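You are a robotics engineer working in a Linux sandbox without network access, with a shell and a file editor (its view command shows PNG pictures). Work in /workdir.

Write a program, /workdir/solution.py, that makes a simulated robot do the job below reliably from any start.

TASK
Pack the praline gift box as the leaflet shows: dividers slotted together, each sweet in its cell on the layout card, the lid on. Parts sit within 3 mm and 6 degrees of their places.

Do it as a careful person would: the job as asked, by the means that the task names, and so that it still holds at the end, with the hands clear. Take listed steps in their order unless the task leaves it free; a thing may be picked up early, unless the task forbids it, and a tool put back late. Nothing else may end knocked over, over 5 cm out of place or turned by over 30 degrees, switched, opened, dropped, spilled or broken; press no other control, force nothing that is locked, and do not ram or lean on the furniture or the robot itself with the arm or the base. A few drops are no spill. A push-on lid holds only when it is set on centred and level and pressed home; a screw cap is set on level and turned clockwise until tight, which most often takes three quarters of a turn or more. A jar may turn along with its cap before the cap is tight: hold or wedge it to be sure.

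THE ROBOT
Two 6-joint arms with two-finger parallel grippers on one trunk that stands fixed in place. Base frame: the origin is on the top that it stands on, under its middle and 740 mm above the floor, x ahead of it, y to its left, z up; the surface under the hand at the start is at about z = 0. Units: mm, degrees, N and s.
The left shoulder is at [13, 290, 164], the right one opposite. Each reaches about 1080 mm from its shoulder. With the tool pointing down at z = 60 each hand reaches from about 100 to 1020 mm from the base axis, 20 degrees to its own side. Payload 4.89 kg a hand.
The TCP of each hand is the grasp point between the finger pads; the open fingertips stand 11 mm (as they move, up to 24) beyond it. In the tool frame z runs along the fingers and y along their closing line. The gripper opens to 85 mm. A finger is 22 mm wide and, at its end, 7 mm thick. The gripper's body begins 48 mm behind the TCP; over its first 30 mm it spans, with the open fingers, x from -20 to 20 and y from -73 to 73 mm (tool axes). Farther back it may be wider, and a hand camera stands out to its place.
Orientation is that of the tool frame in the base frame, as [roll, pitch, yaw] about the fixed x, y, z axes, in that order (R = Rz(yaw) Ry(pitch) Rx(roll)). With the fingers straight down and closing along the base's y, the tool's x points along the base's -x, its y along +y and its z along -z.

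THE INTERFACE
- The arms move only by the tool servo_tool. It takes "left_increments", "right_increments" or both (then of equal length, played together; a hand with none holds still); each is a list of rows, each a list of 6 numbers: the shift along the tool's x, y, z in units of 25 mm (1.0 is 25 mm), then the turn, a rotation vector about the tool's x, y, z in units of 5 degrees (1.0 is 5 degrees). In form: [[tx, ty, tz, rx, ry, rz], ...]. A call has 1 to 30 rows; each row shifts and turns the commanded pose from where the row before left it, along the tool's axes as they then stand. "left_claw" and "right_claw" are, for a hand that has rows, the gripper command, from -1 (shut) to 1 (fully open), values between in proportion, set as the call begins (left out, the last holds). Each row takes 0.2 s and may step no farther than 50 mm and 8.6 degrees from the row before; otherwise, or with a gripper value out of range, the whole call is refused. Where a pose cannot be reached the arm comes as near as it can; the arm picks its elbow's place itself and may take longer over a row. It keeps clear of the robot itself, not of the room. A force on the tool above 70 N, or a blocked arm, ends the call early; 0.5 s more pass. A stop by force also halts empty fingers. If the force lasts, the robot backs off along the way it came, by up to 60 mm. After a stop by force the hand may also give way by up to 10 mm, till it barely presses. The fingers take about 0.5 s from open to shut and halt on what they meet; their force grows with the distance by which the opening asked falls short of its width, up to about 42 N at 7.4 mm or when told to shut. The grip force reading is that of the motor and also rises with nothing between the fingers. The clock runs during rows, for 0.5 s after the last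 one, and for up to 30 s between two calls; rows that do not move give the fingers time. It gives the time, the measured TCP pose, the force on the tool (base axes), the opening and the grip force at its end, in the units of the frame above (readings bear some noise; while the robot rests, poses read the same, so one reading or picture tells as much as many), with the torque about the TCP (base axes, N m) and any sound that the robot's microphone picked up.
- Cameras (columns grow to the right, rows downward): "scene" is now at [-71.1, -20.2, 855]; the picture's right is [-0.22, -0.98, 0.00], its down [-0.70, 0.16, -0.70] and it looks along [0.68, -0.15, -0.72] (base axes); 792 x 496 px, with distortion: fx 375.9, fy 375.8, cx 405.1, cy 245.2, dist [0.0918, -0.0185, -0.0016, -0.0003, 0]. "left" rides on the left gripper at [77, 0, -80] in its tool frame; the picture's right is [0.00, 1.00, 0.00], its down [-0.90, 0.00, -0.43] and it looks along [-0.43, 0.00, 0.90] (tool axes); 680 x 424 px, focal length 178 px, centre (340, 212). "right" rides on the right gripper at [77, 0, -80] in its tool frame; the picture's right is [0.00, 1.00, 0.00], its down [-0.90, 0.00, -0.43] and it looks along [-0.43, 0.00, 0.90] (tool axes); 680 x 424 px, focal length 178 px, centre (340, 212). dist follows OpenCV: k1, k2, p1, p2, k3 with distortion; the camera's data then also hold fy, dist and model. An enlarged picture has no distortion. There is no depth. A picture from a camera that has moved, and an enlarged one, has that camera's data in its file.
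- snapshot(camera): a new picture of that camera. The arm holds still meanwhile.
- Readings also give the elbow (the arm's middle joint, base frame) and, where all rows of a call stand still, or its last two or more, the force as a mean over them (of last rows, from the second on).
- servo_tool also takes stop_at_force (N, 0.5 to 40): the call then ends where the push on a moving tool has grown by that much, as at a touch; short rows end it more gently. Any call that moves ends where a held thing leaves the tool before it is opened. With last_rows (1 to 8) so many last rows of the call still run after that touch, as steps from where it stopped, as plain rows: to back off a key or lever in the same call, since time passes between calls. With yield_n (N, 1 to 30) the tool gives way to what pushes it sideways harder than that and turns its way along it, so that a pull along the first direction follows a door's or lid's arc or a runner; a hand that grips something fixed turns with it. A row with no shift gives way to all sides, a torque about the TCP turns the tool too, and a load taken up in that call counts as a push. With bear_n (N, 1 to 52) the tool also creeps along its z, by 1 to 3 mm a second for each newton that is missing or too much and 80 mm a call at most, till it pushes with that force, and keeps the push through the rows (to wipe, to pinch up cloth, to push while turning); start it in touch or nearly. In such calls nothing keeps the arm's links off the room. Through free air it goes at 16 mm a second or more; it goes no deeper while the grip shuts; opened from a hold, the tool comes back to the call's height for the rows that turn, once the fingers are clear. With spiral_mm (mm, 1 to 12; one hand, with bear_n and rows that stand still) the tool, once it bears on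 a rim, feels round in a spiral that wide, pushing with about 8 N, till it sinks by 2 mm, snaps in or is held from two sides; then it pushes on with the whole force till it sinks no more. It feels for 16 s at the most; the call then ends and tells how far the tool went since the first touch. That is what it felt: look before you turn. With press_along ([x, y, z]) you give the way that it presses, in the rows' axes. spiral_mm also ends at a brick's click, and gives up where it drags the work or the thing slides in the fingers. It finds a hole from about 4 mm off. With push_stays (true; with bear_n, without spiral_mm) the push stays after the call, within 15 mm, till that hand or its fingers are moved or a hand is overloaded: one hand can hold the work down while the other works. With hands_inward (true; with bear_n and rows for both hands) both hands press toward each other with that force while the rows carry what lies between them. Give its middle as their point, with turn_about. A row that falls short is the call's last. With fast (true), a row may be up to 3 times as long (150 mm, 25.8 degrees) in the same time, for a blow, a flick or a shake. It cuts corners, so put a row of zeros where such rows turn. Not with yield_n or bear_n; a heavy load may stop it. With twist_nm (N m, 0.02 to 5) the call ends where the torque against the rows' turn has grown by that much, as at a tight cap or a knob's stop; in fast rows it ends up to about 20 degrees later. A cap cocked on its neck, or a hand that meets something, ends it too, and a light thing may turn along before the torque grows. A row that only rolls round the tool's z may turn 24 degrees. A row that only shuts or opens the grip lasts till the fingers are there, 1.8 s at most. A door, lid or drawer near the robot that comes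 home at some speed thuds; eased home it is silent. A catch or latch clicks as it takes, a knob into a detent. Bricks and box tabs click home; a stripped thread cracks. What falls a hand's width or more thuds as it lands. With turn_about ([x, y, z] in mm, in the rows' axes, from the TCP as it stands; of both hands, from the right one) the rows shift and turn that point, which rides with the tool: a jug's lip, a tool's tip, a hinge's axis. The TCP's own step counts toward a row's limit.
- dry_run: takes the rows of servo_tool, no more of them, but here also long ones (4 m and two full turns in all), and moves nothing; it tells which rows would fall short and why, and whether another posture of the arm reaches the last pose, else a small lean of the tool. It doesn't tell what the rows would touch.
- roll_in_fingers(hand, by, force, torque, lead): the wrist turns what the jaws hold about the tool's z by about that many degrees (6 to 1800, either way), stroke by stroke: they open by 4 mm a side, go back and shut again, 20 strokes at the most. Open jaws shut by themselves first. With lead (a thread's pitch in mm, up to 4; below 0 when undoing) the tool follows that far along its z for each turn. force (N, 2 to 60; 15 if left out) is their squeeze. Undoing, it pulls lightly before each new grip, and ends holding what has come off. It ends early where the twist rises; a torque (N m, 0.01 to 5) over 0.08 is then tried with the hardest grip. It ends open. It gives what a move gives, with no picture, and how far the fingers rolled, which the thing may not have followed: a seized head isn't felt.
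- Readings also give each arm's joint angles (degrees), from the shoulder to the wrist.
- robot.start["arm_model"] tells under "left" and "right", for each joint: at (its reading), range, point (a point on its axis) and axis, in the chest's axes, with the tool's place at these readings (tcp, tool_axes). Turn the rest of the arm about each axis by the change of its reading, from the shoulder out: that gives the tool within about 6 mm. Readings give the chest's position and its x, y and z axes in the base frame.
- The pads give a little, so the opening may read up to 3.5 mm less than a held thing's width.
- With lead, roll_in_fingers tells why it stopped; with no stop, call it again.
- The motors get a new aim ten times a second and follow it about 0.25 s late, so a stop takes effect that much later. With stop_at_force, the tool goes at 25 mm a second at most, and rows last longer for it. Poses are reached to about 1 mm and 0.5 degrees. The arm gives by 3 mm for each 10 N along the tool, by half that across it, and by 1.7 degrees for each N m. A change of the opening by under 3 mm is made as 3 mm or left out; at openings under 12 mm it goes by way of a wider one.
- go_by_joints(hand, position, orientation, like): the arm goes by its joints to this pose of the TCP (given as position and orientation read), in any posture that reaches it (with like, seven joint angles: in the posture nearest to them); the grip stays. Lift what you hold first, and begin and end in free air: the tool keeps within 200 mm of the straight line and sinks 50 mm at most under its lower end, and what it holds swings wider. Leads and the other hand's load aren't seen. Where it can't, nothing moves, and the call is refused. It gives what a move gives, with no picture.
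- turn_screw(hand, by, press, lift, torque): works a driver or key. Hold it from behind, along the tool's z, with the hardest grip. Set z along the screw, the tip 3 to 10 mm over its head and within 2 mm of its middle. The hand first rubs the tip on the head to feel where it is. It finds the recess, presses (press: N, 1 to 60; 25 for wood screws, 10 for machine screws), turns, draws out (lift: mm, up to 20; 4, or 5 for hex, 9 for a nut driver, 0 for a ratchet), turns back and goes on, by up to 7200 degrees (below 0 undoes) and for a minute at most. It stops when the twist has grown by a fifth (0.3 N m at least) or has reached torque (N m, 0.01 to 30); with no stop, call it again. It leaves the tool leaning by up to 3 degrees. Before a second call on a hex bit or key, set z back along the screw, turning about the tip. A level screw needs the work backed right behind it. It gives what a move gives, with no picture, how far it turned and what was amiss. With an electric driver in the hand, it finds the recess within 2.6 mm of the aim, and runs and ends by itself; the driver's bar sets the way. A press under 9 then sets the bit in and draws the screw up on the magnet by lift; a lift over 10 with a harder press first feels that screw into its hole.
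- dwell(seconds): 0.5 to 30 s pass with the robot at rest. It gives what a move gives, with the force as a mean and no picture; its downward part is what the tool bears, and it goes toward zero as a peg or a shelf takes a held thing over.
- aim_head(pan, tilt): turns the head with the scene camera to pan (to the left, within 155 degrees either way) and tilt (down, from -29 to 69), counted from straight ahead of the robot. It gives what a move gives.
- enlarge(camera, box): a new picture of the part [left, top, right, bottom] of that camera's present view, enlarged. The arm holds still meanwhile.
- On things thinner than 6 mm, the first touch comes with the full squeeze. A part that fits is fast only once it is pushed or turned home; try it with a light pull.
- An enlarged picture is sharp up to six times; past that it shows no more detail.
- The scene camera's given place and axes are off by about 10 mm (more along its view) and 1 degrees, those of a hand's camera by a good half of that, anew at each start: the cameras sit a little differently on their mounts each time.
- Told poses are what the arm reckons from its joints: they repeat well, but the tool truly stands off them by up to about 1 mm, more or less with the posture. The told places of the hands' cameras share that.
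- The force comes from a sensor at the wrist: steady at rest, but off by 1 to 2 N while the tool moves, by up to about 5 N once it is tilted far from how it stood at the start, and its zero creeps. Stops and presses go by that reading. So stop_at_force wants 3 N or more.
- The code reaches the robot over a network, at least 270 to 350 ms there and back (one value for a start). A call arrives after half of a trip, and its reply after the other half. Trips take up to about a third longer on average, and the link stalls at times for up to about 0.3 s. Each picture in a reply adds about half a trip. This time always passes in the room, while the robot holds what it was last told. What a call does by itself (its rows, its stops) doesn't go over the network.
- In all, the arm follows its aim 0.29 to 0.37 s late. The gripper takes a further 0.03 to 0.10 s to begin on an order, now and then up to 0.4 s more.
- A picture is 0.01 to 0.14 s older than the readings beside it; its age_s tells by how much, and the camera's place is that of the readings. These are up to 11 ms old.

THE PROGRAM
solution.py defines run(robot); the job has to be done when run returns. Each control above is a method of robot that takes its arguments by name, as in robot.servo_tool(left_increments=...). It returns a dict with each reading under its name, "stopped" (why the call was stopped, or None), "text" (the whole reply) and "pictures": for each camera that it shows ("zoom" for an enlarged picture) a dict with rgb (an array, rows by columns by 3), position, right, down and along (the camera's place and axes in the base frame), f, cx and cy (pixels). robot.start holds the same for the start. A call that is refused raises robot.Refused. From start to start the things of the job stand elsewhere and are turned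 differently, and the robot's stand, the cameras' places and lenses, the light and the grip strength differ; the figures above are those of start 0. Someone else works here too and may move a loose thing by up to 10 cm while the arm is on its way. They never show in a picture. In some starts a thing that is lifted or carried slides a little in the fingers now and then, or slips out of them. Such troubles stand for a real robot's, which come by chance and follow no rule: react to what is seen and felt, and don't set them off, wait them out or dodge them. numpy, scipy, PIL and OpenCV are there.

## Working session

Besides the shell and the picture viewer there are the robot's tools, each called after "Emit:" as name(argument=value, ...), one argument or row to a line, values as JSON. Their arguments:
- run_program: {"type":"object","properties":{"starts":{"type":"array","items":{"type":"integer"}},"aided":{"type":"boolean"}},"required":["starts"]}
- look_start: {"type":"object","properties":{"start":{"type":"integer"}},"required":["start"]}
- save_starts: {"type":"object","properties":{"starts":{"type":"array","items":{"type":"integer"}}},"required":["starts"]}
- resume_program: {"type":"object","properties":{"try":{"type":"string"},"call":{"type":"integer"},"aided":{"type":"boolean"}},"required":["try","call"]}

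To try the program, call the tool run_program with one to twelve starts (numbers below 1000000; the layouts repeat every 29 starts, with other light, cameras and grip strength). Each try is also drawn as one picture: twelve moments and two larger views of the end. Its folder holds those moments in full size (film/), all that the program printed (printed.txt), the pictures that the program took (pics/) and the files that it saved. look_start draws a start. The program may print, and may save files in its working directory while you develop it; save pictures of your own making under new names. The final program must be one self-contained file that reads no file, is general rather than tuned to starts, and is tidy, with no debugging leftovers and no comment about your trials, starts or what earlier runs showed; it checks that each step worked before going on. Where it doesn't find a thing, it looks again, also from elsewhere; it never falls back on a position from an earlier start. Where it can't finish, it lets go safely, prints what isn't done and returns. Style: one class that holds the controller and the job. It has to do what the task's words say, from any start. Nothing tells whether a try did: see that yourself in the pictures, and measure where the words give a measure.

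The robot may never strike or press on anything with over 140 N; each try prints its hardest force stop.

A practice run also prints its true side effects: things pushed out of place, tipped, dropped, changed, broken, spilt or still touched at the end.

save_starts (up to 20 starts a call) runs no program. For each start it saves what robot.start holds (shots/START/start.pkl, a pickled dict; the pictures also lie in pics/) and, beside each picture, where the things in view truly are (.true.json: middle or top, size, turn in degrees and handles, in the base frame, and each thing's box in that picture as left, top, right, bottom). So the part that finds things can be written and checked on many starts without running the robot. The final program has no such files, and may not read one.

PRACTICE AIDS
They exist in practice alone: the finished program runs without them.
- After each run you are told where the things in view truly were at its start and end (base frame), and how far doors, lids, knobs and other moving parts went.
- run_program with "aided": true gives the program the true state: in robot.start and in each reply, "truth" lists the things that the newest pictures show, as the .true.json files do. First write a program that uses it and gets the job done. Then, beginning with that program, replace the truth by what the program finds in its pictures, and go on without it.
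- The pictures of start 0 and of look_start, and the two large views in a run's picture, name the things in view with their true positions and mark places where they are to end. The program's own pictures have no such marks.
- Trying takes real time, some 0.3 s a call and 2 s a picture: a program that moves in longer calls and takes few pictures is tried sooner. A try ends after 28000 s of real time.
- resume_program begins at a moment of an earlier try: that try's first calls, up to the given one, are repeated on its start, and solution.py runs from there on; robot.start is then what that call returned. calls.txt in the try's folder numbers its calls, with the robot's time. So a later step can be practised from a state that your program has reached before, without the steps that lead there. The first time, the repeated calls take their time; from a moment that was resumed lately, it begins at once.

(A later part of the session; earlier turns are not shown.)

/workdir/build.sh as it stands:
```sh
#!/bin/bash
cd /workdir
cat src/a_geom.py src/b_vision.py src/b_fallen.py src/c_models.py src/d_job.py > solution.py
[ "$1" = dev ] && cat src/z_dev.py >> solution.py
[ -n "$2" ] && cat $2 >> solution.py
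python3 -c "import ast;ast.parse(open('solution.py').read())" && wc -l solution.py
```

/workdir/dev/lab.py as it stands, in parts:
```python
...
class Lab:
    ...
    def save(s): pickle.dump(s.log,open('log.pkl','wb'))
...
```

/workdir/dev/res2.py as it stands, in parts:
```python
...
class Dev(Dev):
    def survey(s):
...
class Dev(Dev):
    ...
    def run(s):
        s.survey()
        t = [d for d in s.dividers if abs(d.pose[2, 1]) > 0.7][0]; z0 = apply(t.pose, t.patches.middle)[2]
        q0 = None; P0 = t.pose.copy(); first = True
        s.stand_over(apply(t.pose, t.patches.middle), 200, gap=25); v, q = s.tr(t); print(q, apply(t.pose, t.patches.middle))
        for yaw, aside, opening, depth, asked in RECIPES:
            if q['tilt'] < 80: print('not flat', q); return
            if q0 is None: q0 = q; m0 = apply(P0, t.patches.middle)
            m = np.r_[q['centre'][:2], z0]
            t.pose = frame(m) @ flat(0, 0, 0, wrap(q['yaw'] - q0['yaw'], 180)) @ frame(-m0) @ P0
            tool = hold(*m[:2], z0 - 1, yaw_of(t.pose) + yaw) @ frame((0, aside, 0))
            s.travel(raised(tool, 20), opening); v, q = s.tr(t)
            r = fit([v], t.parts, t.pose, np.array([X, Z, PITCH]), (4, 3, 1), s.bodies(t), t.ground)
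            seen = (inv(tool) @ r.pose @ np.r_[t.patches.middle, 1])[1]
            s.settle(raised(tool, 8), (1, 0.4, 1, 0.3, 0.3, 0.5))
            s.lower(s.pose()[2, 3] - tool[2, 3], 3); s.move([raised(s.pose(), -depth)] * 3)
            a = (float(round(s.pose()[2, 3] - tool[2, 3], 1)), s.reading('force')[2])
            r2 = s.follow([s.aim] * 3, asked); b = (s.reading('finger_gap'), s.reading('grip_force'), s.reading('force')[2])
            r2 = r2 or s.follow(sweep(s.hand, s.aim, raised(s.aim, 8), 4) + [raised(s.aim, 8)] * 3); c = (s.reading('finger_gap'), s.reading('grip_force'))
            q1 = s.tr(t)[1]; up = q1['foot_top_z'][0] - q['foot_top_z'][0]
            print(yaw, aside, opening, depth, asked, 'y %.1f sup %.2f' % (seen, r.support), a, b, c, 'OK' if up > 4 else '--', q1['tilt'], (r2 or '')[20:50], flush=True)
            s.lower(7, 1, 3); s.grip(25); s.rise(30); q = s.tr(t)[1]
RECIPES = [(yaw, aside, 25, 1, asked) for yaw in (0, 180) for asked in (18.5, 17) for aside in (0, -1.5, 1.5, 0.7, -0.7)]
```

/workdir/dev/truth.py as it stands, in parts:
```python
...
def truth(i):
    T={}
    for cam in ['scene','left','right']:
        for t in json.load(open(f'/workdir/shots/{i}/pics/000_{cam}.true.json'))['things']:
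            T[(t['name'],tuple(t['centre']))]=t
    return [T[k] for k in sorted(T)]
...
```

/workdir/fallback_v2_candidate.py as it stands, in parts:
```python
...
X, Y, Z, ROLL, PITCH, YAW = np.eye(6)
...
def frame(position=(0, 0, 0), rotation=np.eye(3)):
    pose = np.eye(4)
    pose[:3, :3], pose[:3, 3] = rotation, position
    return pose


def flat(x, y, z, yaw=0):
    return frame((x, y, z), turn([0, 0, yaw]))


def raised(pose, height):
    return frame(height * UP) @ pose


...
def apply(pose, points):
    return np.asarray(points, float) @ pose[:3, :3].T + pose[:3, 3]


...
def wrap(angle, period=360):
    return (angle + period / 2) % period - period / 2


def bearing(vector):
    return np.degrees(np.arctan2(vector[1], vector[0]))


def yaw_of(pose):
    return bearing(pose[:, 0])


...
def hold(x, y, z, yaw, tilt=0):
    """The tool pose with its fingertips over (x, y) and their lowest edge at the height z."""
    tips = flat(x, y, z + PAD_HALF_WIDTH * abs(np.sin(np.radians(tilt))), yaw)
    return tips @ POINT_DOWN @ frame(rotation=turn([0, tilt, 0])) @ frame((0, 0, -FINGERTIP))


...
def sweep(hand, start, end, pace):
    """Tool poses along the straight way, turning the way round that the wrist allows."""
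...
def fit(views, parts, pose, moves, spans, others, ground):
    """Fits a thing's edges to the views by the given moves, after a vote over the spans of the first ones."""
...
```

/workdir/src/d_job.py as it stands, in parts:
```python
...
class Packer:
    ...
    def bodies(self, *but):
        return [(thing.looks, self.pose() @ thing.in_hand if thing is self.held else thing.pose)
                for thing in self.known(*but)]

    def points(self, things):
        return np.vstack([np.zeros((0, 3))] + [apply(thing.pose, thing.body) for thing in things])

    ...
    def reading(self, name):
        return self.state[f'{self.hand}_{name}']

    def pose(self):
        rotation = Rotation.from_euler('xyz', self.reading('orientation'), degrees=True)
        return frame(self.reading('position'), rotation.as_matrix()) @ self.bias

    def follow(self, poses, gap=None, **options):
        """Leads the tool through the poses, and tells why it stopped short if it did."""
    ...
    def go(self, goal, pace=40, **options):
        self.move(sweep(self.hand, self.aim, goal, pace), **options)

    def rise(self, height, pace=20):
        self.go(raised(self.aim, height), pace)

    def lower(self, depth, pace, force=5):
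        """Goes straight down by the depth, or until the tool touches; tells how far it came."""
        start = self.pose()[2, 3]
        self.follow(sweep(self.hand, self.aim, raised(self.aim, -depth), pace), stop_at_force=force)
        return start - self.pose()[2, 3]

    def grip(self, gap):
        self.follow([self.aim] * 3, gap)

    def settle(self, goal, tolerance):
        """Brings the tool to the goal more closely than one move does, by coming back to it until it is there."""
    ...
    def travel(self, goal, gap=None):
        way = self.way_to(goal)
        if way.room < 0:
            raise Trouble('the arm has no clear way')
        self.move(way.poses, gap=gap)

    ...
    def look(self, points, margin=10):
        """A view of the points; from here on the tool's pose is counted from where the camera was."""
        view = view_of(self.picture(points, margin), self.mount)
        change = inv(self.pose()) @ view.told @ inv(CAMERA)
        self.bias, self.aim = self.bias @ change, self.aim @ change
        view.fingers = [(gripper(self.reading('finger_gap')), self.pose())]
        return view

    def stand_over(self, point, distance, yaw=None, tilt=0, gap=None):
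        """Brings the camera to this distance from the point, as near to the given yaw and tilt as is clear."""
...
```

View /workdir/dev/a.png

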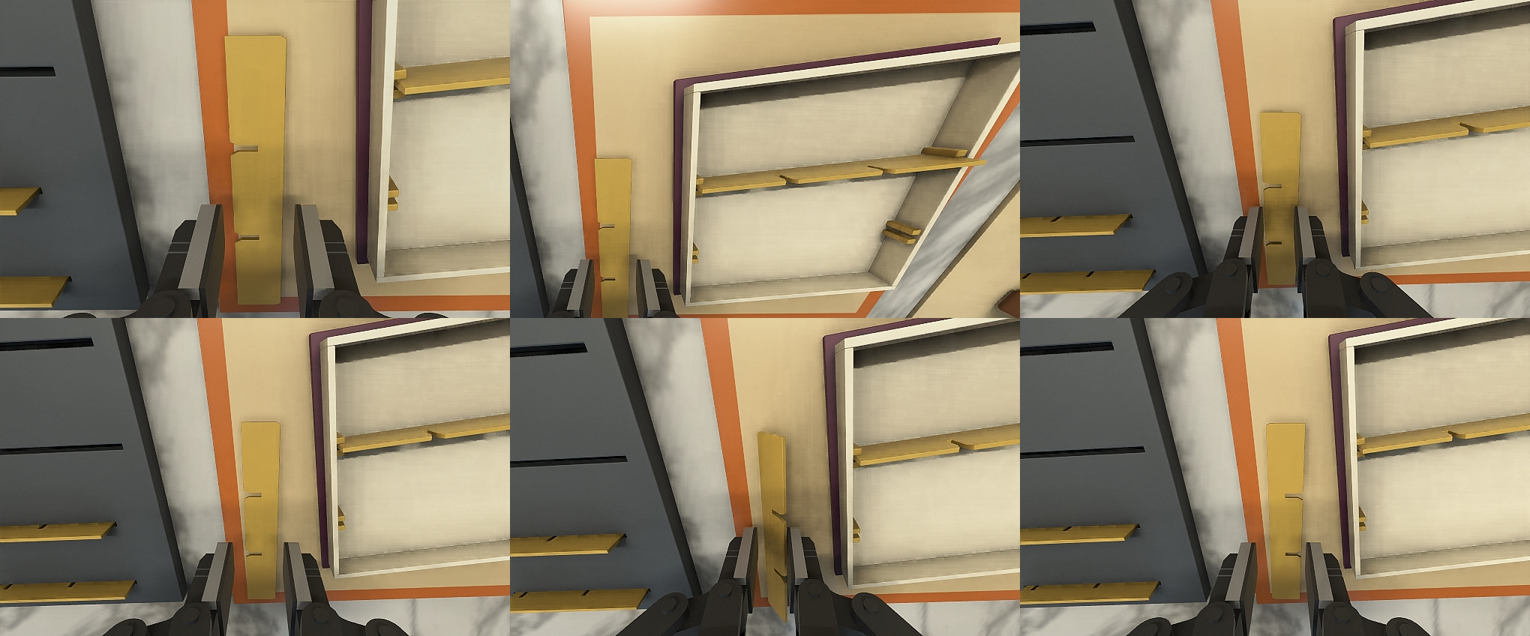

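```bash
cd /workdir; for r in 056 057; do echo == $r; grep "shut" runs/${r}_start179/printed.txt | cut -c1-150 | sed 's/np.float64//g'; done; grep -n "^def stances" -A34 src/b_fallen.py src/c_models.py src/a_geom.py | cut -d- -f3- | head -50
```

```text
== 056
('pos', 1) 19 dz,F ((0.1), 2.9) shut (18.3, 0.7, 5.3) up (17.6, 0.1) lifted 0.0 tilt 90 
('pos', 1) 18.5 dz,F ((0.2), 1.0) shut (18.7, 1.2, 5.1) up (18.7, 0.0) lifted 0.0 tilt 90 
('pos', 1) 18 dz,F ((0.3), 2.0) shut (18.3, 4.9, 5.7) up (16.8, 0.1) lifted 0.0 tilt 90 ft hand): the held thing left the tool; 
('touch', 3, 0) 19 dz,F ((0.0), 0.1) shut (17.9, 0.1, 4.6) up (17.9, 0.1) lifted 0.0 tilt 87 ft hand): the force on the tool passed i
('touch', 3, 0) 18.5 dz,F ((0.2), 0.4) shut (19.1, 0.5, 2.0) up (18.7, 0.1) lifted 0.0 tilt 90 
('touch', 3, 0) 18 dz,F ((-0.1), -0.2) shut (18.7, 0.0, 2.8) up (18.3, 0.2) lifted 0.0 tilt 90 
('touch', 6, 0) 19 dz,F ((0.0), 0.2) shut (19.5, 0.3, 2.2) up (19.5, 0.0) lifted 0.0 tilt 90 
('touch', 6, 0) 18.5 dz,F ((0.4), 0.2) shut (18.7, 0.9, 3.7) up (18.7, 0.9) lifted 0.0 tilt 84 ft hand): the force on the tool passed i
('touch', 6, 0) 18 dz,F ((0.2), 0.8) shut (18.7, 0.3, 3.7) up (18.3, 0.1) lifted 0.0 tilt 90 
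('bear', 3) 19 dz,F ((0.2), 3.2) shut (17.9, 0.9, 8.0) up (17.6, 0.0) lifted 0.0 tilt 90 
('bear', 3) 18.5 dz,F ((0.7), 3.5) shut (16.8, 0.8, 3.1) up (16.8, 0.8) lifted 0.0 tilt 90 ft hand): the force on the tool passed i
('bear', 3) 18 dz,F ((0.1), 3.5) shut (19.5, 37.5, 3.2) up (19.5, 37.5) lifted 7.0 tilt 90 
('pos', 0) 19 dz,F ((0.3), 1.2) shut (19.9, 2.0, 1.0) up (19.9, 1.5) lifted 8.0 tilt 90 
('pos', 0) 18.5 dz,F ((-0.2), 0.3) shut (19.9, 2.9, 0.1) up (19.9, 3.5) lifted 7.0 tilt 90 
('touch', 3, 0) 17 dz,F ((0.3), 0.7) shut (19.5, 18.0, 0.8) up (19.5, 18.5) lifted 7.0 tilt 90 
('touch', 3, 0) 16 dz,F ((0.4), 1.1) shut (19.5, 17.8, 0.4) up (19.5, 18.0) lifted 7.0 tilt 90 
== 057
('touch', 3, 0.4, 0.2, 0.0) 18.5 dz,F (0.2, 0.3) shut (19.1, 1.6, 2.7) up (18.3, 0.1) lifted 0.0 tilt 90 
('touch', 3, 0.4, -0.2, -0.0) 18 dz,F (-0.2, -0.9) shut (18.3, 1.2, 4.6) up (17.6, 0.1) lifted 0.0 tilt 90 
('touch', 3, 0.4, 0.3, -0.0) 17 dz,F (0.3, -0.3) shut (17.2, 0.6, 2.1) up (17.2, 0.6) lifted 0.0 tilt 90 ft hand): the held thing left the tool; 
('touch', 3, 0.8, 0.2, 0.9) 18.5 dz,F (1.1, 0.2) shut (17.9, 0.2, 2.3) up (17.9, 0.1) lifted 0.0 tilt 90 
('touch', 3, 0.8, -0.0, 1.1) 18 dz,F (1.1, -1.0) shut (18.3, 0.1, 1.5) up (17.9, 0.0) lifted 0.0 tilt 90 
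('touch', 3, 0.8, 0.5, 1.0) 17 dz,F (1.5, 0.0) shut (17.2, 0.1, 3.3) up (17.2, 0.0) lifted 0.0 tilt 90 
('touch', 3, 1.2, 0.2, 1.5) 18.5 dz,F (1.7, 0.0) shut (18.7, 1.9, 1.2) up (17.9, 0.1) lifted 0.0 tilt 90 
('touch', 3, 1.2, 0.4, 0.9) 18 dz,F (1.3, 0.3) shut (18.3, 0.4, 1.8) up (18.3, 0.1) lifted 0.0 tilt 90 
('touch', 3, 1.2, 0.2, 0.7) 17 dz,F (0.9, -0.2) shut (17.2, 0.2, 2.1) up (17.2, 0.0) lifted 0.0 tilt 90 
('touch', 3, 0.4, 4.5, 0.9) 18.5 dz,F (5.4, -0.2) shut (18.3, 0.0, -0.2) up (18.3, 0.1) lifted 0.0 tilt 90 
('touch', 3, 0.4, 0.0, 0.0) 18 dz,F (0.0, 0.4) shut (18.3, 0.7, 3.7) up (18.3, 0.1) lifted 0.0 tilt 90 
('touch', 3, 0.4, 0.2, 0.0) 17 dz,F (0.2, 0.3) shut (16.4, 0.0, 2.0) up (16.4, 0.0) lifted 0.0 tilt 90 ft hand): the held thing left the tool; 
('touch', 3, 0.8, 0.3, 0.9) 18.5 dz,F (1.2, 0.3) shut (18.7, 0.8, 0.8) up (18.3, 0.2) lifted 0.0 tilt 90 
('touch', 3, 0.8, 0.4, 0.8) 18 dz,F (1.2, 0.1) shut (17.6, 0.1, 8.4) up (17.6, 0.1) lifted 0.0 tilt 90 
('touch', 3, 0.8, 6.7, 1.0) 17 dz,F (7.7, -0.1) shut (16.4, 0.1, 0.0) up (16.4, 0.0) lifted 0.0 tilt 90 
('touch', 3, 1.2, 5.3, 2.0) 18.5 dz,F (7.3, -0.8) shut (18.3, 0.0, -0.4) up (18.3, 0.1) lifted 0.0 tilt 90 
('touch', 3, 1.2, 4.2, 1.2) 18 dz,F (5.4, 0.2) shut (17.6, 0.1, -0.3) up (17.6, 0.1) lifted 0.0 tilt 90 
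('touch', 3, 1.2, 0.7, 0.7) 17 dz,F (1.4, -0.6) shut (16.4, 0.0, 3.2) up (16.4, 0.0) lifted 0.0 tilt 90 
src/c_models.py:73:def stances(thing, in_hand):
    """Tool poses in which the held thing stands on the origin, ranked by how much is left to do to get it upright.

    A divider that is upside down is stood aslant, so that it falls flat.
    """
    axis = in_hand[:3, 2 if abs(in_hand[1, 2]) < 0.7 else 0]
    found = []
    for lean in wrap(bearing([-axis[2], axis[0]]) + np.arange(0, 360, 90)):
        tool = hold(0, 0, 0, 0, np.clip(lean, *LEANS))
        x, y, z = (tool @ in_hand)[2, :3]
        rank, askew = 1 - z + 0.5 * abs(y), abs(lean - np.clip(lean, *LEANS))
        if not thing.soft and z < -0.5:
            tool = frame(rotation=turn([25, 0, 0])) @ tool
        points = apply(tool @ in_hand, thing.core)
        if askew <= 15 and (abs(x) < 0.5 or thing.radius < 20 or thing.soft and askew == 0):
            foot = np.r_[points[:, :2].mean(0), points[:, 2].min()]
            found.append(Bag(rank=rank + askew / 100, tool=frame(-foot) @ tool))
    return sorted(found, key=lambda stance: stance.rank)


def rounded(length, width, top, radius, colour):
    corners = [(sx * (length / 2 - radius + radius * inset * np.cos(a)),
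                sy * (width / 2 - radius + radius * inset * np.sin(a)), z)
               for sx, sy, a in product((-1, 1), (-1, 1), np.radians([0, 45, 90]))
               for inset, rise in ((0.1, 0), (0.7, 0.3 * radius), (1, radius)) for z in (rise, top - rise)]
    return solid(corners, colour)


def bead(colour):
    return lathe([(4.9, 23.5), (4.8, 24.4), (4, 25.4), (2.2, 26)], colour, 10)


def ring(radius, top, colour, inner_colour):
    return [lathe([(r, top - 0.6), (r, top + 0.01 * k)], tint, 16)
            for k, (r, tint) in enumerate([(radius, colour), (radius - 1.5, inner_colour)])]
```

```bash
cd /workdir; python3 - <<'EOF'
s=open('dev/edge4.py').read()
s=s.replace("for yaw, aside, opening, depth, asked in RECIPES:","for yaw, along, opening, depth, asked in RECIPES:\n            aside = 0")
s=s.replace("@ frame((0, aside, 0))","@ frame((along, aside, 0))")
s=s.replace("            seen = (inv","            if r.support < 0.8: print('flipped'); return\n            seen = (inv")
s=s.replace("print(yaw, aside,","print(yaw, along,")
s=s[:s.index('RECIPES = ')]+"RECIPES = [(yaw, along, 25, depth, 16.5) for along in (0, 40, -30) for depth in (4, 3, 2) for yaw in (0, 180)]\n"
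open('dev/edge5.py','w').write(s)
EOF
cat dev/res.py dev/edge5.py > dev/res2.py; ./build.sh dev dev/res2.py
```

```text
2012 solution.py
```

Emit:
resume_program(
  try="055_start179",
  call=176,
  aided=true,
)

```text
start 179: the program ran to its end; ended at 531 s after 99 calls; force stops 6, the hardest at 168 N; side effects: none; picture: runs/061_start179/film.png
truly, at the start (base frame, mm): gift box middle [357.0, 86.0, 11.0], turned -84.0 degrees; long divider middle [372.0, 315.0, 15.0], turned -90.0 degrees; short divider middle [284.0, 315.0, 15.0], turned -90.0 degrees; long divider middle [416.0, 315.0, 15.0], turned -90.0 degrees; short divider middle [328.0, 315.0, 15.0], turned -90.0 degrees; dark praline middle [418.0, -130.0, 16.0], turned -99.0 degrees; white praline middle [354.0, -82.0, 15.0], turned -76.0 degrees; raspberry praline middle [417.0, -191.0, 16.0], turned -94.0 degrees; pistachio praline middle [325.0, -188.0, 15.0], turned -87.0 degrees; foiled praline middle [419.0, -81.0, 16.0], turned -98.0 degrees; blueberry praline middle [322.0, -128.0, 15.0], turned -92.0 degrees; marzipan bar middle [277.0, -149.0, 15.0], turned -90.0 degrees; ribboned lid middle [282.0, 506.0, 26.0], turned -76.0 degrees; praline leaflet middle [615.0, 17.0, 133.0], turned -90.0 degrees; layout card middle [605.0, 427.0, 89.0], turned -106.0 degrees
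truly, at the end (base frame, mm): gift box middle [357.0, 77.0, 11.0], turned -84.0 degrees; long divider middle [375.0, 79.0, 16.0], turned -85.0 degrees; short divider middle [284.0, 315.0, 15.0], turned -90.0 degrees; long divider middle [314.0, 171.0, 3.0], turned -5.0 degrees; short divider middle [328.0, 315.0, 15.0], turned -90.0 degrees; dark praline middle [418.0, -130.0, 16.0], turned -99.0 degrees; white praline middle [354.0, -82.0, 15.0], turned -76.0 degrees; raspberry praline middle [417.0, -191.0, 16.0], turned -94.0 degrees; pistachio praline middle [325.0, -188.0, 15.0], turned -87.0 degrees; foiled praline middle [419.0, -81.0, 16.0], turned -98.0 degrees; blueberry praline middle [322.0, -128.0, 15.0], turned -92.0 degrees; marzipan bar middle [277.0, -149.0, 15.0], turned -90.0 degrees; ribboned lid middle [282.0, 506.0, 26.0], turned -76.0 degrees; praline leaflet middle [615.0, 17.0, 133.0], turned -90.0 degrees; layout card middle [605.0, 427.0, 89.0], turned -106.0 degrees
{'name': 'long divider', 'centre': [320.0, 190.0, 3.0], 'size': [123.0, 2.0, 20.0], 'yaw': 0.0, 'tilt': 90, 'foot_top_z': [2.0, 4.0]} [318.63 190.05   3.98]
0 0 25 4 16.5 y -0.4 sup 0.96 (0.0, 8.8) (16.8, 0.1, 4.7) (16.8, 0.1) -- 90 ft hand): the force on the too
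180 0 25 4 16.5 y -0.0 sup 0.91 (0.0, 9.2) (16.0, 2.0, 15.0) (14.8, 0.1) -- 90 ft hand): the held thing left 
0 0 25 3 16.5 y -0.2 sup 0.96 (0.3, 8.5) (14.8, 0.1, 3.7) (14.8, 0.1) -- 90 ft hand): the force on the too
180 0 25 3 16.5 y 0.2 sup 0.94 (0.1, 9.5) (14.8, 0.1, 1.8) (14.8, 0.1) -- 90 ft hand): the force on the too
0 0 25 2 16.5 y 0.2 sup 0.95 (-0.3, 5.1) (16.8, 0.0, 4.3) (16.8, 0.0) -- 90 ft hand): the force on the too
180 0 25 2 16.5 y -0.2 sup 0.91 (0.3, 6.2) (16.4, 0.1, 3.5) (16.4, 0.1) -- 90 ft hand): the force on the too
0 40 25 4 16.5 y -0.4 sup 0.93 (-0.0, 11.3) (16.8, 0.1, 2.9) (16.8, 0.1) -- 89 ft hand): the force on the too
flipped
calls 98 pics 24 cpu 3 wall 166
```

```bash
cd /workdir
grep -h "force" runs/056_start179/calls.txt runs/060_start179/calls.txt runs/061_start179/calls.txt | tail -12 | cut -c1-170
cat > dev/edge6.py <<'EOF'

class Dev(Dev):
    def tr(s, t):
        v = s.look(s.points([t]), 40); m = apply(t.pose, t.patches.middle)
        q = min(s.truth[t.name], key=lambda q: norm(m[:2] - q['centre'][:2]))
        return v, q
    def upd(s, t):
        v, q = s.tr(t)
        if s.q0 is None: s.q0, s.P0, s.m0 = q, t.pose.copy(), apply(t.pose, t.patches.middle)
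        m = np.r_[q['centre'][:2], s.m0[2]]
        t.pose = frame(m) @ flat(0, 0, 0, wrap(q['yaw'] - s.q0['yaw'], 180)) @ frame(-s.m0) @ s.P0
        return m, q
    def pinch(s, t, along, hover, asked, room=0):
        m, q = s.upd(t)
        tool = hold(*m[:2], m[2] - 1 - room, wrap(yaw_of(t.pose), 180) + s.yaw) @ frame((along, 0, 0))
        s.travel(raised(tool, 20), 25); v, q = s.tr(t)
        r = fit([v], t.parts, t.pose, np.array([X, Z, PITCH]), (4, 3, 1), s.bodies(t), t.ground)
        s.settle(raised(tool, 8), (1, 0.4, 1, 0.3, 0.3, 0.5))
        s.lower(s.pose()[2, 3] - tool[2, 3] - hover, 2, 3)
        a = (float(round(s.pose()[2, 3] - tool[2, 3], 1)), s.reading('force')[2])
        r2 = s.follow([s.aim] * 3, asked); b = (s.reading('finger_gap'), s.reading('grip_force'), s.reading('force')[2])
        r2 = r2 or s.follow(sweep(s.hand, s.aim, raised(s.aim, 8), 4) + [raised(s.aim, 8)] * 3); c = (s.reading('finger_gap'), s.reading('grip_force'))
        q1 = s.tr(t)[1]; up = q1['centre'][2] - q['centre'][2]
        print(q['centre'], along, hover, asked, 'sup %.2f' % r.support, a, b, c, 'OK' if up > 4 else '--', q1['tilt'], (r2 or '')[20:50], flush=True)
        s.lower(7, 1, 3); s.grip(25); s.rise(30)
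    def run(s):
        s.survey(); s.q0 = None; s.yaw = 0
        t = [d for d in s.dividers if abs(d.pose[2, 1]) > 0.7][0]
        s.stand_over(apply(t.pose, t.patches.middle), 200, gap=25); m, q = s.upd(t)
        s.yaw = 180 * round((yaw_of(hold(0, 0, 0, 0)) - yaw_of(s.aim)) / 180) % 360
        tool = hold(*m[:2], m[2] - 0.3, wrap(yaw_of(t.pose), 180) + s.yaw)
        s.travel(raised(tool, 20), 25); s.lower(20, 2, 3)
        s.go(frame((0, -13, 0)) @ s.aim, 3); s.rise(30)
        for hover in (0.5, 0.5, 0.2): s.pinch(t, 0, hover, 17)
        m, q = s.upd(t); print('before push', q)
        d = t.pose[:3, 0] * -np.sign(t.pose[0, 0])
        tool = hold(*(m - 76 * d)[:2], m[2] - 0.3, bearing(d) + s.yaw + 180)
        s.travel(raised(tool, 20), 0); s.tr(t); s.lower(20, 2, 3); print('z', s.pose()[2, 3] - tool[2, 3])
        print(s.follow(sweep(s.hand, s.aim, frame(42 * d) @ s.aim, 5), stop_at_force=5)); s.rise(30)
        t.pose = frame(38 * d) @ t.pose
        m, q = s.upd(t); print('after push', q)
        side = np.sign(hold(0, 0, 0, wrap(yaw_of(t.pose), 180) + s.yaw)[:3, 0] @ d)
        for asked in (17, 16, 17, 16): s.pinch(t, 49 * side, 0.7, asked, 2)
EOF
cat dev/res.py dev/edge6.py > dev/res2.py; ./build.sh dev dev/res2.py
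```

```text
2025 solution.py
```

Emit:
resume_program(
  try="055_start179",
  call=176,
  aided=true,
)

```text
start 179: the program ran to its end; ended at 517 s after 97 calls; force stops 0; side effects: none; picture: runs/062_start179/film.png
truly, at the start (base frame, mm): gift box middle [357.0, 86.0, 11.0], turned -84.0 degrees; long divider middle [372.0, 315.0, 15.0], turned -90.0 degrees; short divider middle [284.0, 315.0, 15.0], turned -90.0 degrees; long divider middle [416.0, 315.0, 15.0], turned -90.0 degrees; short divider middle [328.0, 315.0, 15.0], turned -90.0 degrees; dark praline middle [418.0, -130.0, 16.0], turned -99.0 degrees; white praline middle [354.0, -82.0, 15.0], turned -76.0 degrees; raspberry praline middle [417.0, -191.0, 16.0], turned -94.0 degrees; pistachio praline middle [325.0, -188.0, 15.0], turned -87.0 degrees; foiled praline middle [419.0, -81.0, 16.0], turned -98.0 degrees; blueberry praline middle [322.0, -128.0, 15.0], turned -92.0 degrees; marzipan bar middle [277.0, -149.0, 15.0], turned -90.0 degrees; ribboned lid middle [282.0, 506.0, 26.0], turned -76.0 degrees; praline leaflet middle [615.0, 17.0, 133.0], turned -90.0 degrees; layout card middle [605.0, 427.0, 89.0], turned -106.0 degrees
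truly, at the end (base frame, mm): gift box middle [357.0, 86.0, 11.0], turned -84.0 degrees; long divider middle [375.0, 87.0, 16.0], turned -84.0 degrees; short divider middle [284.0, 315.0, 15.0], turned -90.0 degrees; long divider middle [280.0, 177.0, 3.0], turned -3.0 degrees; short divider middle [328.0, 315.0, 15.0], turned -90.0 degrees; dark praline middle [418.0, -130.0, 16.0], turned -99.0 degrees; white praline middle [354.0, -82.0, 15.0], turned -76.0 degrees; raspberry praline middle [417.0, -191.0, 16.0], turned -94.0 degrees; pistachio praline middle [325.0, -188.0, 15.0], turned -87.0 degrees; foiled praline middle [419.0, -81.0, 16.0], turned -98.0 degrees; blueberry praline middle [322.0, -128.0, 15.0], turned -92.0 degrees; marzipan bar middle [277.0, -149.0, 15.0], turned -90.0 degrees; ribboned lid middle [282.0, 506.0, 26.0], turned -76.0 degrees; praline leaflet middle [615.0, 17.0, 133.0], turned -90.0 degrees; layout card middle [605.0, 427.0, 89.0], turned -106.0 degrees
[319.0, 179.0, 3.0] 0 0.5 17 sup 0.94 (0.1, -0.3) (17.9, 0.1, 5.4) (17.9, 0.0) -- 90 
[319.0, 177.0, 3.0] 0 0.5 17 sup 0.95 (0.4, -0.8) (17.2, 0.2, 1.3) (16.8, 0.0) -- 90 
[318.0, 177.0, 3.0] 0 0.2 17 sup 0.66 (0.5, 0.7) (19.5, 18.2, 0.5) (19.5, 18.1) OK 90 
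before push {'name': 'long divider', 'centre': [318.0, 177.0, 3.0], 'size': [123.0, 2.0, 20.0], 'yaw': -2.0, 'tilt': 90, 'foot_top_z': [2.0, 4.0]}
z -0.3099114654768904
None
after push {'name': 'long divider', 'centre': [280.0, 178.0, 3.0], 'size': [123.0, 2.0, 20.0], 'yaw': -2.0, 'tilt': 90, 'foot_top_z': [2.0, 4.0]}
[280.0, 178.0, 3.0] -49.0 0.7 17 sup 0.48 (1.0, 0.1) (19.9, 17.9, 0.3) (19.9, 17.1) OK 90 
[280.0, 178.0, 3.0] -49.0 0.7 16 sup 0.55 (0.6, -0.5) (19.9, 17.7, -0.2) (19.9, 18.1) OK 90 
[280.0, 178.0, 3.0] -49.0 0.7 17 sup 0.50 (0.5, 0.5) (19.9, 18.2, 0.6) (19.9, 17.2) OK 90 
[280.0, 177.0, 3.0] -49.0 0.7 16 sup 0.50 (1.2, 0.1) (19.9, 17.7, 0.2) (19.9, 17.5) OK 90 
calls 96 pics 26 cpu 3 wall 183
```

```bash
cd /workdir; python3 - <<'EOF'
from PIL import Image
import glob
fs=sorted(glob.glob('runs/062_start179/pics/*zoom*.png'))
print(len(fs))
pick=[fs[i] for i in (2,3,4,5,6,7,8,9,15)]
im=Image.new('RGB',(680*3,424*3))
for k,f in enumerate(pick): im.paste(Image.open(f).convert('RGB'),(680*(k%3),424*(k//3)))
im.resize((1530,954)).save('dev/a.png')
EOF
```

```text
27
```

View /workdir/dev/a.png

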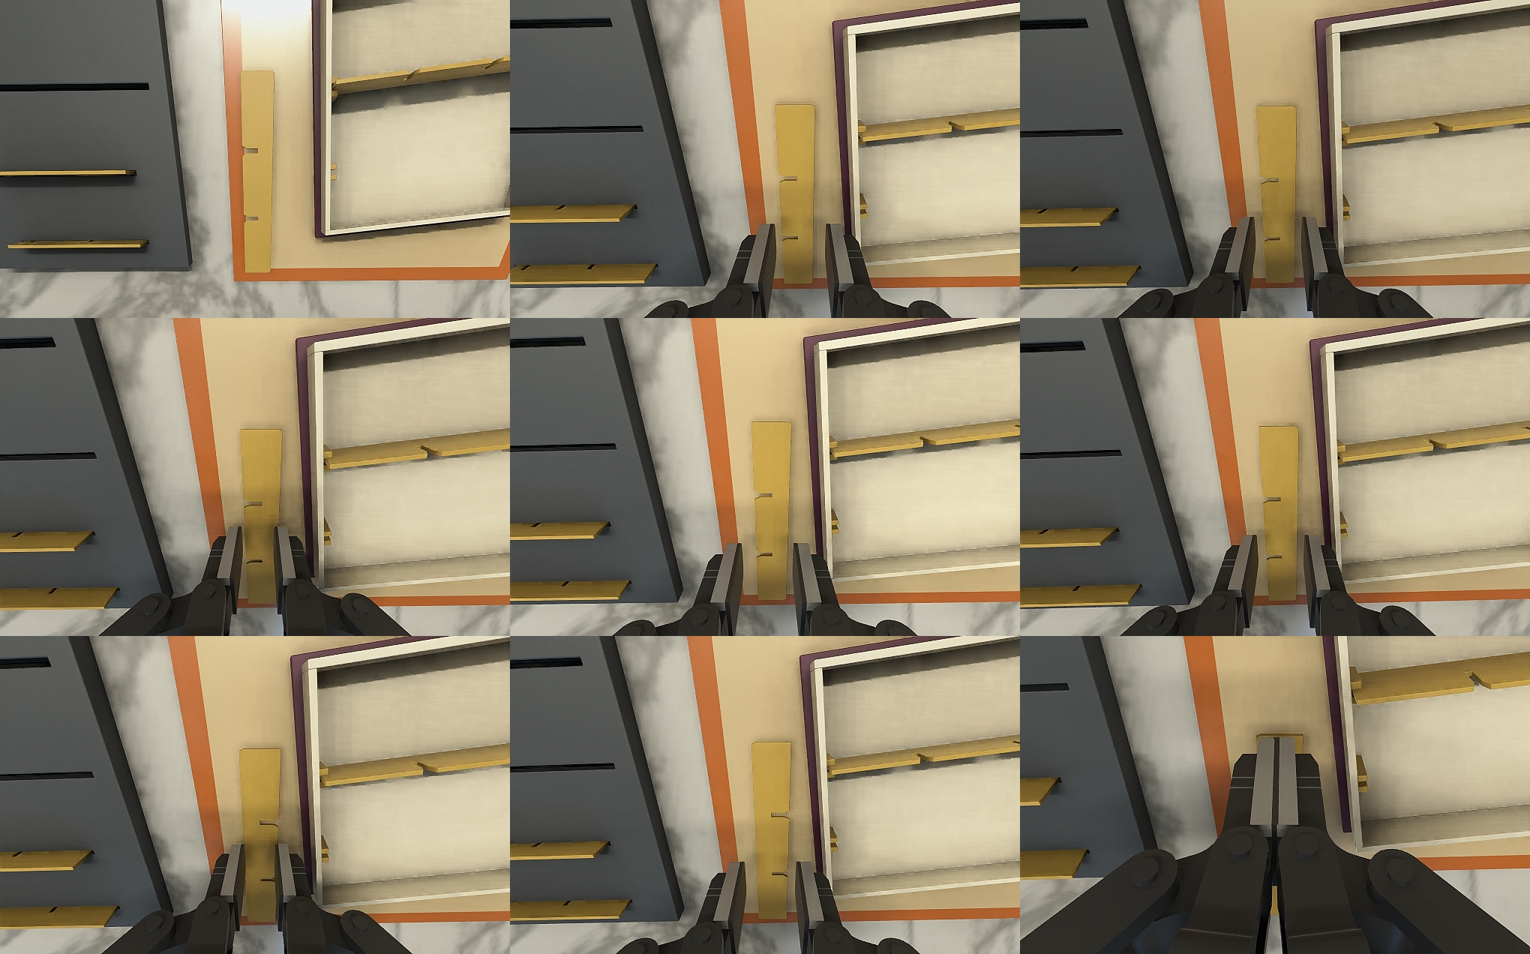

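```bash
cd /workdir; python3 - <<'EOF'
s=open('dev/edge6.py').read()
s=s.replace("        for hover in (0.5, 0.5, 0.2): s.pinch(t, 0, hover, 17)\n","")
s=s.replace("for asked in (17, 16, 17, 16): s.pinch(t, 49 * side, 0.7, asked, 2)","for asked, along, hover in ((17, 49, 0.7), (16, 49, 0.7), (17, 58, 0.7), (17, 49, 1.2), (16, 49, 1.2), (17, 49, 0.3), (17, 49, 1.7)): s.pinch(t, along * side, hover, asked, 2)")
open('dev/edge7.py','w').write(s)
EOF
cat dev/res.py dev/edge7.py > dev/res2.py; ./build.sh dev dev/res2.py
```

```text
2024 solution.py
```

Emit:
resume_program(
  try="055_start179",
  call=176,
  aided=true,
)

```text
start 179: the program ran to its end; ended at 512 s after 96 calls; force stops 0; side effects: none; picture: runs/063_start179/film.png
truly, at the start (base frame, mm): gift box middle [357.0, 86.0, 11.0], turned -84.0 degrees; long divider middle [372.0, 315.0, 15.0], turned -90.0 degrees; short divider middle [284.0, 315.0, 15.0], turned -90.0 degrees; long divider middle [416.0, 315.0, 15.0], turned -90.0 degrees; short divider middle [328.0, 315.0, 15.0], turned -90.0 degrees; dark praline middle [418.0, -130.0, 16.0], turned -99.0 degrees; white praline middle [354.0, -82.0, 15.0], turned -76.0 degrees; raspberry praline middle [417.0, -191.0, 16.0], turned -94.0 degrees; pistachio praline middle [325.0, -188.0, 15.0], turned -87.0 degrees; foiled praline middle [419.0, -81.0, 16.0], turned -98.0 degrees; blueberry praline middle [322.0, -128.0, 15.0], turned -92.0 degrees; marzipan bar middle [277.0, -149.0, 15.0], turned -90.0 degrees; ribboned lid middle [282.0, 506.0, 26.0], turned -76.0 degrees; praline leaflet middle [615.0, 17.0, 133.0], turned -90.0 degrees; layout card middle [605.0, 427.0, 89.0], turned -106.0 degrees
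truly, at the end (base frame, mm): gift box middle [357.0, 86.0, 11.0], turned -84.0 degrees; long divider middle [375.0, 87.0, 16.0], turned -84.0 degrees; short divider middle [284.0, 315.0, 15.0], turned -90.0 degrees; long divider middle [283.0, 172.0, 3.0], turned 0.0 degrees; short divider middle [328.0, 315.0, 15.0], turned -90.0 degrees; dark praline middle [418.0, -130.0, 16.0], turned -99.0 degrees; white praline middle [354.0, -82.0, 15.0], turned -76.0 degrees; raspberry praline middle [417.0, -191.0, 16.0], turned -94.0 degrees; pistachio praline middle [325.0, -188.0, 15.0], turned -87.0 degrees; foiled praline middle [419.0, -81.0, 16.0], turned -98.0 degrees; blueberry praline middle [322.0, -128.0, 15.0], turned -92.0 degrees; marzipan bar middle [277.0, -149.0, 15.0], turned -90.0 degrees; ribboned lid middle [282.0, 506.0, 26.0], turned -76.0 degrees; praline leaflet middle [615.0, 17.0, 133.0], turned -90.0 degrees; layout card middle [605.0, 427.0, 89.0], turned -106.0 degrees
before push {'name': 'long divider', 'centre': [319.0, 180.0, 3.0], 'size': [123.0, 2.0, 20.0], 'yaw': -1.0, 'tilt': 90, 'foot_top_z': [2.0, 4.0]}
z -0.19463756957367195
None
after push {'name': 'long divider', 'centre': [282.0, 181.0, 3.0], 'size': [123.0, 2.0, 20.0], 'yaw': -1.0, 'tilt': 90, 'foot_top_z': [2.0, 4.0]}
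[282.0, 181.0, 3.0] -49.0 0.7 17 sup 0.85 (0.5, -0.3) (19.9, 17.1, -1.0) (19.9, 17.2) OK 90 
[282.0, 181.0, 3.0] -49.0 0.7 16 sup 0.89 (1.2, 0.1) (19.9, 17.8, 0.3) (19.9, 17.8) OK 90 
[282.0, 181.0, 3.0] -58.0 0.7 17 sup 0.94 (1.5, -0.4) (19.9, 17.7, -0.3) (19.9, 17.8) OK 90 
[282.0, 181.0, 3.0] -49.0 1.2 17 sup 0.93 (1.7, -0.7) (17.2, 0.1, 1.7) (17.2, 0.1) -- 90 ft hand): the held thing left 
[282.0, 175.0, 3.0] -49.0 1.2 16 sup 0.95 (1.3, 0.6) (18.3, 17.4, 6.5) (16.4, 0.1) -- 90 ft hand): the held thing left 
[283.0, 172.0, 3.0] -49.0 0.3 17 sup 0.95 (0.2, 0.0) (19.9, 17.3, 0.2) (19.9, 17.5) OK 90 
[283.0, 172.0, 3.0] -49.0 1.7 17 sup 0.96 (1.2, -0.3) (19.9, 17.5, -0.4) (19.9, 17.7) OK 90 
calls 95 pics 26 cpu 3 wall 177
```

```bash
cd /workdir
cat dev/ed.py; sed -n 1,72p src/c_models.py; grep -n "def sunk" -A8 src/*.py | cut -d- -f3-; grep -n "def hold" -A6 src/a_geom.py; grep -n "def fingers" -A10 src/*.py | cut -d- -f3-
```

```text
F='/workdir/src/b_fallen.py'; V='/workdir/src/b_vision.py'; J='/workdir/src/d_job.py'; D='/workdir/src/z_dev.py'; G='/workdir/src/a_geom.py'; M='/workdir/src/c_models.py'
def sub(f,a,b):
    s=open(f).read(); assert s.count(a)==1,(f,a,s.count(a)); open(f,'w').write(s.replace(a,b))
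def between(f,a,b,new):
    s=open(f).read(); assert s.count(a)==1,(a,s.count(a)); i=s.index(a); j=s.index(b,i+1); open(f,'w').write(s[:i]+new+s[j:])


# ---------------------------------------------------------------- the things of the job

MARBLE, PAPER, CREAM, SHADED = (.53, .51, .49), (.53, .54, .56), (.73, .68, .59), (.52, .48, .41)
TAN, ORANGE, GOLD, FOIL = (.65, .57, .45), (.58, .34, .2), (.68, .55, .27), (.44, .33, .09)
WINE, SLATE, BROWN, DARK = (.26, .14, .19), (.23, .23, .24), (.37, .25, .18), (.18, .13, .11)
PINK, GREEN, BLUE, LETTERS = (.7, .36, .44), (.44, .53, .27), (.28, .34, .59), (.42, .42, .44)
INK = 0.72      # how bright a printed colour is against the real one

MAT_TOP, BOARD_TOP, RACK_SLOT, RACK_TOP = 2, 3, 5, 12   # over the table
FLOOR, DIVIDER_TOP = 4, 24                              # over the box's foot
GUIDES, CROSSINGS = (18, -24), (-21, 21)                # where long and short dividers stand in the box
LID_HALF, LID_TOP = np.array([68.35, 65.35]), 33
LID_TRAIL = 130                                         # the less, the faster a pulled lid swings round
SHORT_MIDDLE, BAR_ROW = 13.5, -43.6
CELLS = [(x, y) for y in (39, -3) for x in (-42, 0, 42)]
SHEET = frame(rotation=turn([60, 0, 0]))                # the leaflet and the card lean back
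DISCS = [(x, y, 1) for y in (148, 87) for x in (-66.7, 0, 66.7)]
LAYOUT = {'dark praline': DARK, 'white praline': CREAM, 'raspberry praline': PINK,
          'pistachio praline': GREEN, 'foiled praline': GOLD, 'blueberry praline': BLUE}
DOME = [(11.3, 0), (13, 2), (13.5, 9), (13.5, 13), (12.8, 17), (11, 21), (8, 23.6), (3, 25)]
DRUM = [(12.2, 0), (13.5, 1.4), (13.5, 22.6), (12.2, 24)]


class Thing(Bag):
    __eq__ = object.__eq__


def thing_of(name, parts, ground, period, step, foot=0, margin=6, trim=(), marks=(), sure=0.72, key=None,
             standpoints=(0,), leans=range(-20, 21, 10), soft=False, **more):
    """A thing not yet found, which looks alike every period degrees and is searched for on a grid of this step.

    The edges of its parts are measured; its trim has no sharp shape and only helps to recognise it.
    Its key parts tell which way round it stands.
    """
    looks = [*parts, *trim]
    rims = [np.linspace(start, end, int(norm(end - start) / 10) + 2)
            for part in looks for start, end in part.edges if norm(end - start) > 15]
    body = np.vstack([*rims, skin(looks, ground, 0, 120)[0]])
    return Thing(name=name, parts=parts, looks=looks, key=key, ground=ground, period=period, step=step, foot=foot,
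                 marks=np.vstack([marks_of(looks, ground, margin), *marks]), sure=sure, pose=None, fallen=False,
                 tries=0, standpoints=standpoints, leans=leans, soft=soft, patches=surface(looks),
                 core=surface(parts[:1] if soft else parts).points,
                 body=body, radius=norm(body[:, :2], axis=1).max(), height=body[:, 2].max(), **more)


def grips_of(thing):
    """The ways to hold a thing, as rows of x, height, yaw and lean, and as tool poses in its frame."""
    options = np.array([(*grip, lean) for grip in thing.grips for lean in thing.leans])
    return options, np.array([hold(x, 0, *more) for x, *more in options])


def closing_axes(thing):
    """The directions in a thing's frame along which the fingers may squeeze it, each with its width that way."""
    across = [(turn([0, 0, yaw])[:, 1], thing.width) for yaw in sorted({yaw for _, _, yaw in thing.grips})]
    return across + [(side * UP, np.ptp(thing.core[:, 2])) for side in (-1, 1) if thing.soft and not thing.domed]


def bite(thing, in_hand, margin=0):
    """The share of a thing that lies between the pads, and by how much it is narrower there than at its widest."""
    x, y, z = apply(in_hand, thing.core).T
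    between = (abs(x) < PAD_HALF_WIDTH - margin) & (z < FINGERTIP - margin)
    return Bag(share=between.mean(), narrowing=np.ptp(y) - (np.ptp(y[between]) if between.any() else 0))


def pinched_width(thing, in_hand, width):
    """The width at which the pads meet a thing; off its widest that is unsure, and is taken on the narrow side."""
    narrowing = bite(thing, in_hand).narrowing
    return width - narrowing - min(narrowing, 1)


src/b_fallen.py:75:def sunk(points, poses, height):
    """How far each point lies under the relief, at each pose."""
    points = points @ poses[:, :3, :3].transpose(0, 2, 1) + poses[:, None, :3, 3]
    return height(points) - points[..., 2]


def widened(points, margin):
    """The points, and copies of them shifted sideways by up to the margin."""
    shifts = [turn([0, 0, yaw]) @ [share * margin, 0, 0] for yaw in range(0, 360, 45) for share in (0.5, 1)]
102:def hold(x, y, z, yaw, tilt=0):
103-    """The tool pose with its fingertips over (x, y) and their lowest edge at the height z."""
104-    tips = flat(x, y, z + PAD_HALF_WIDTH * abs(np.sin(np.radians(tilt))), yaw)
105-    return tips @ POINT_DOWN @ frame(rotation=turn([0, tilt, 0])) @ frame((0, 0, -FINGERTIP))
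106-
107-
108-def press(yaw, tilt):
src/a_geom.py:174:def fingers(gap, margin=0):
    """Points that fill the open fingers and a margin beside them, in the tool frame."""
    x, y, z, side = np.meshgrid(np.linspace(-1, 1, 11), np.linspace(0, 1, 6), np.arange(0, 40, 4), (-1, 1))
    outside = gap / 2 + y * (np.where(z < 7, 7, 13) + margin)
    return np.c_[x.ravel() * (PAD_HALF_WIDTH + margin), (side * outside).ravel(), FINGERTIP - z.ravel()]


def fingertips(pose):
    """The height of the fingers' lowest edge."""
    return apply(pose, [(x, 0, FINGERTIP) for x in (-PAD_HALF_WIDTH, PAD_HALF_WIDTH)])[:, 2].min()
```

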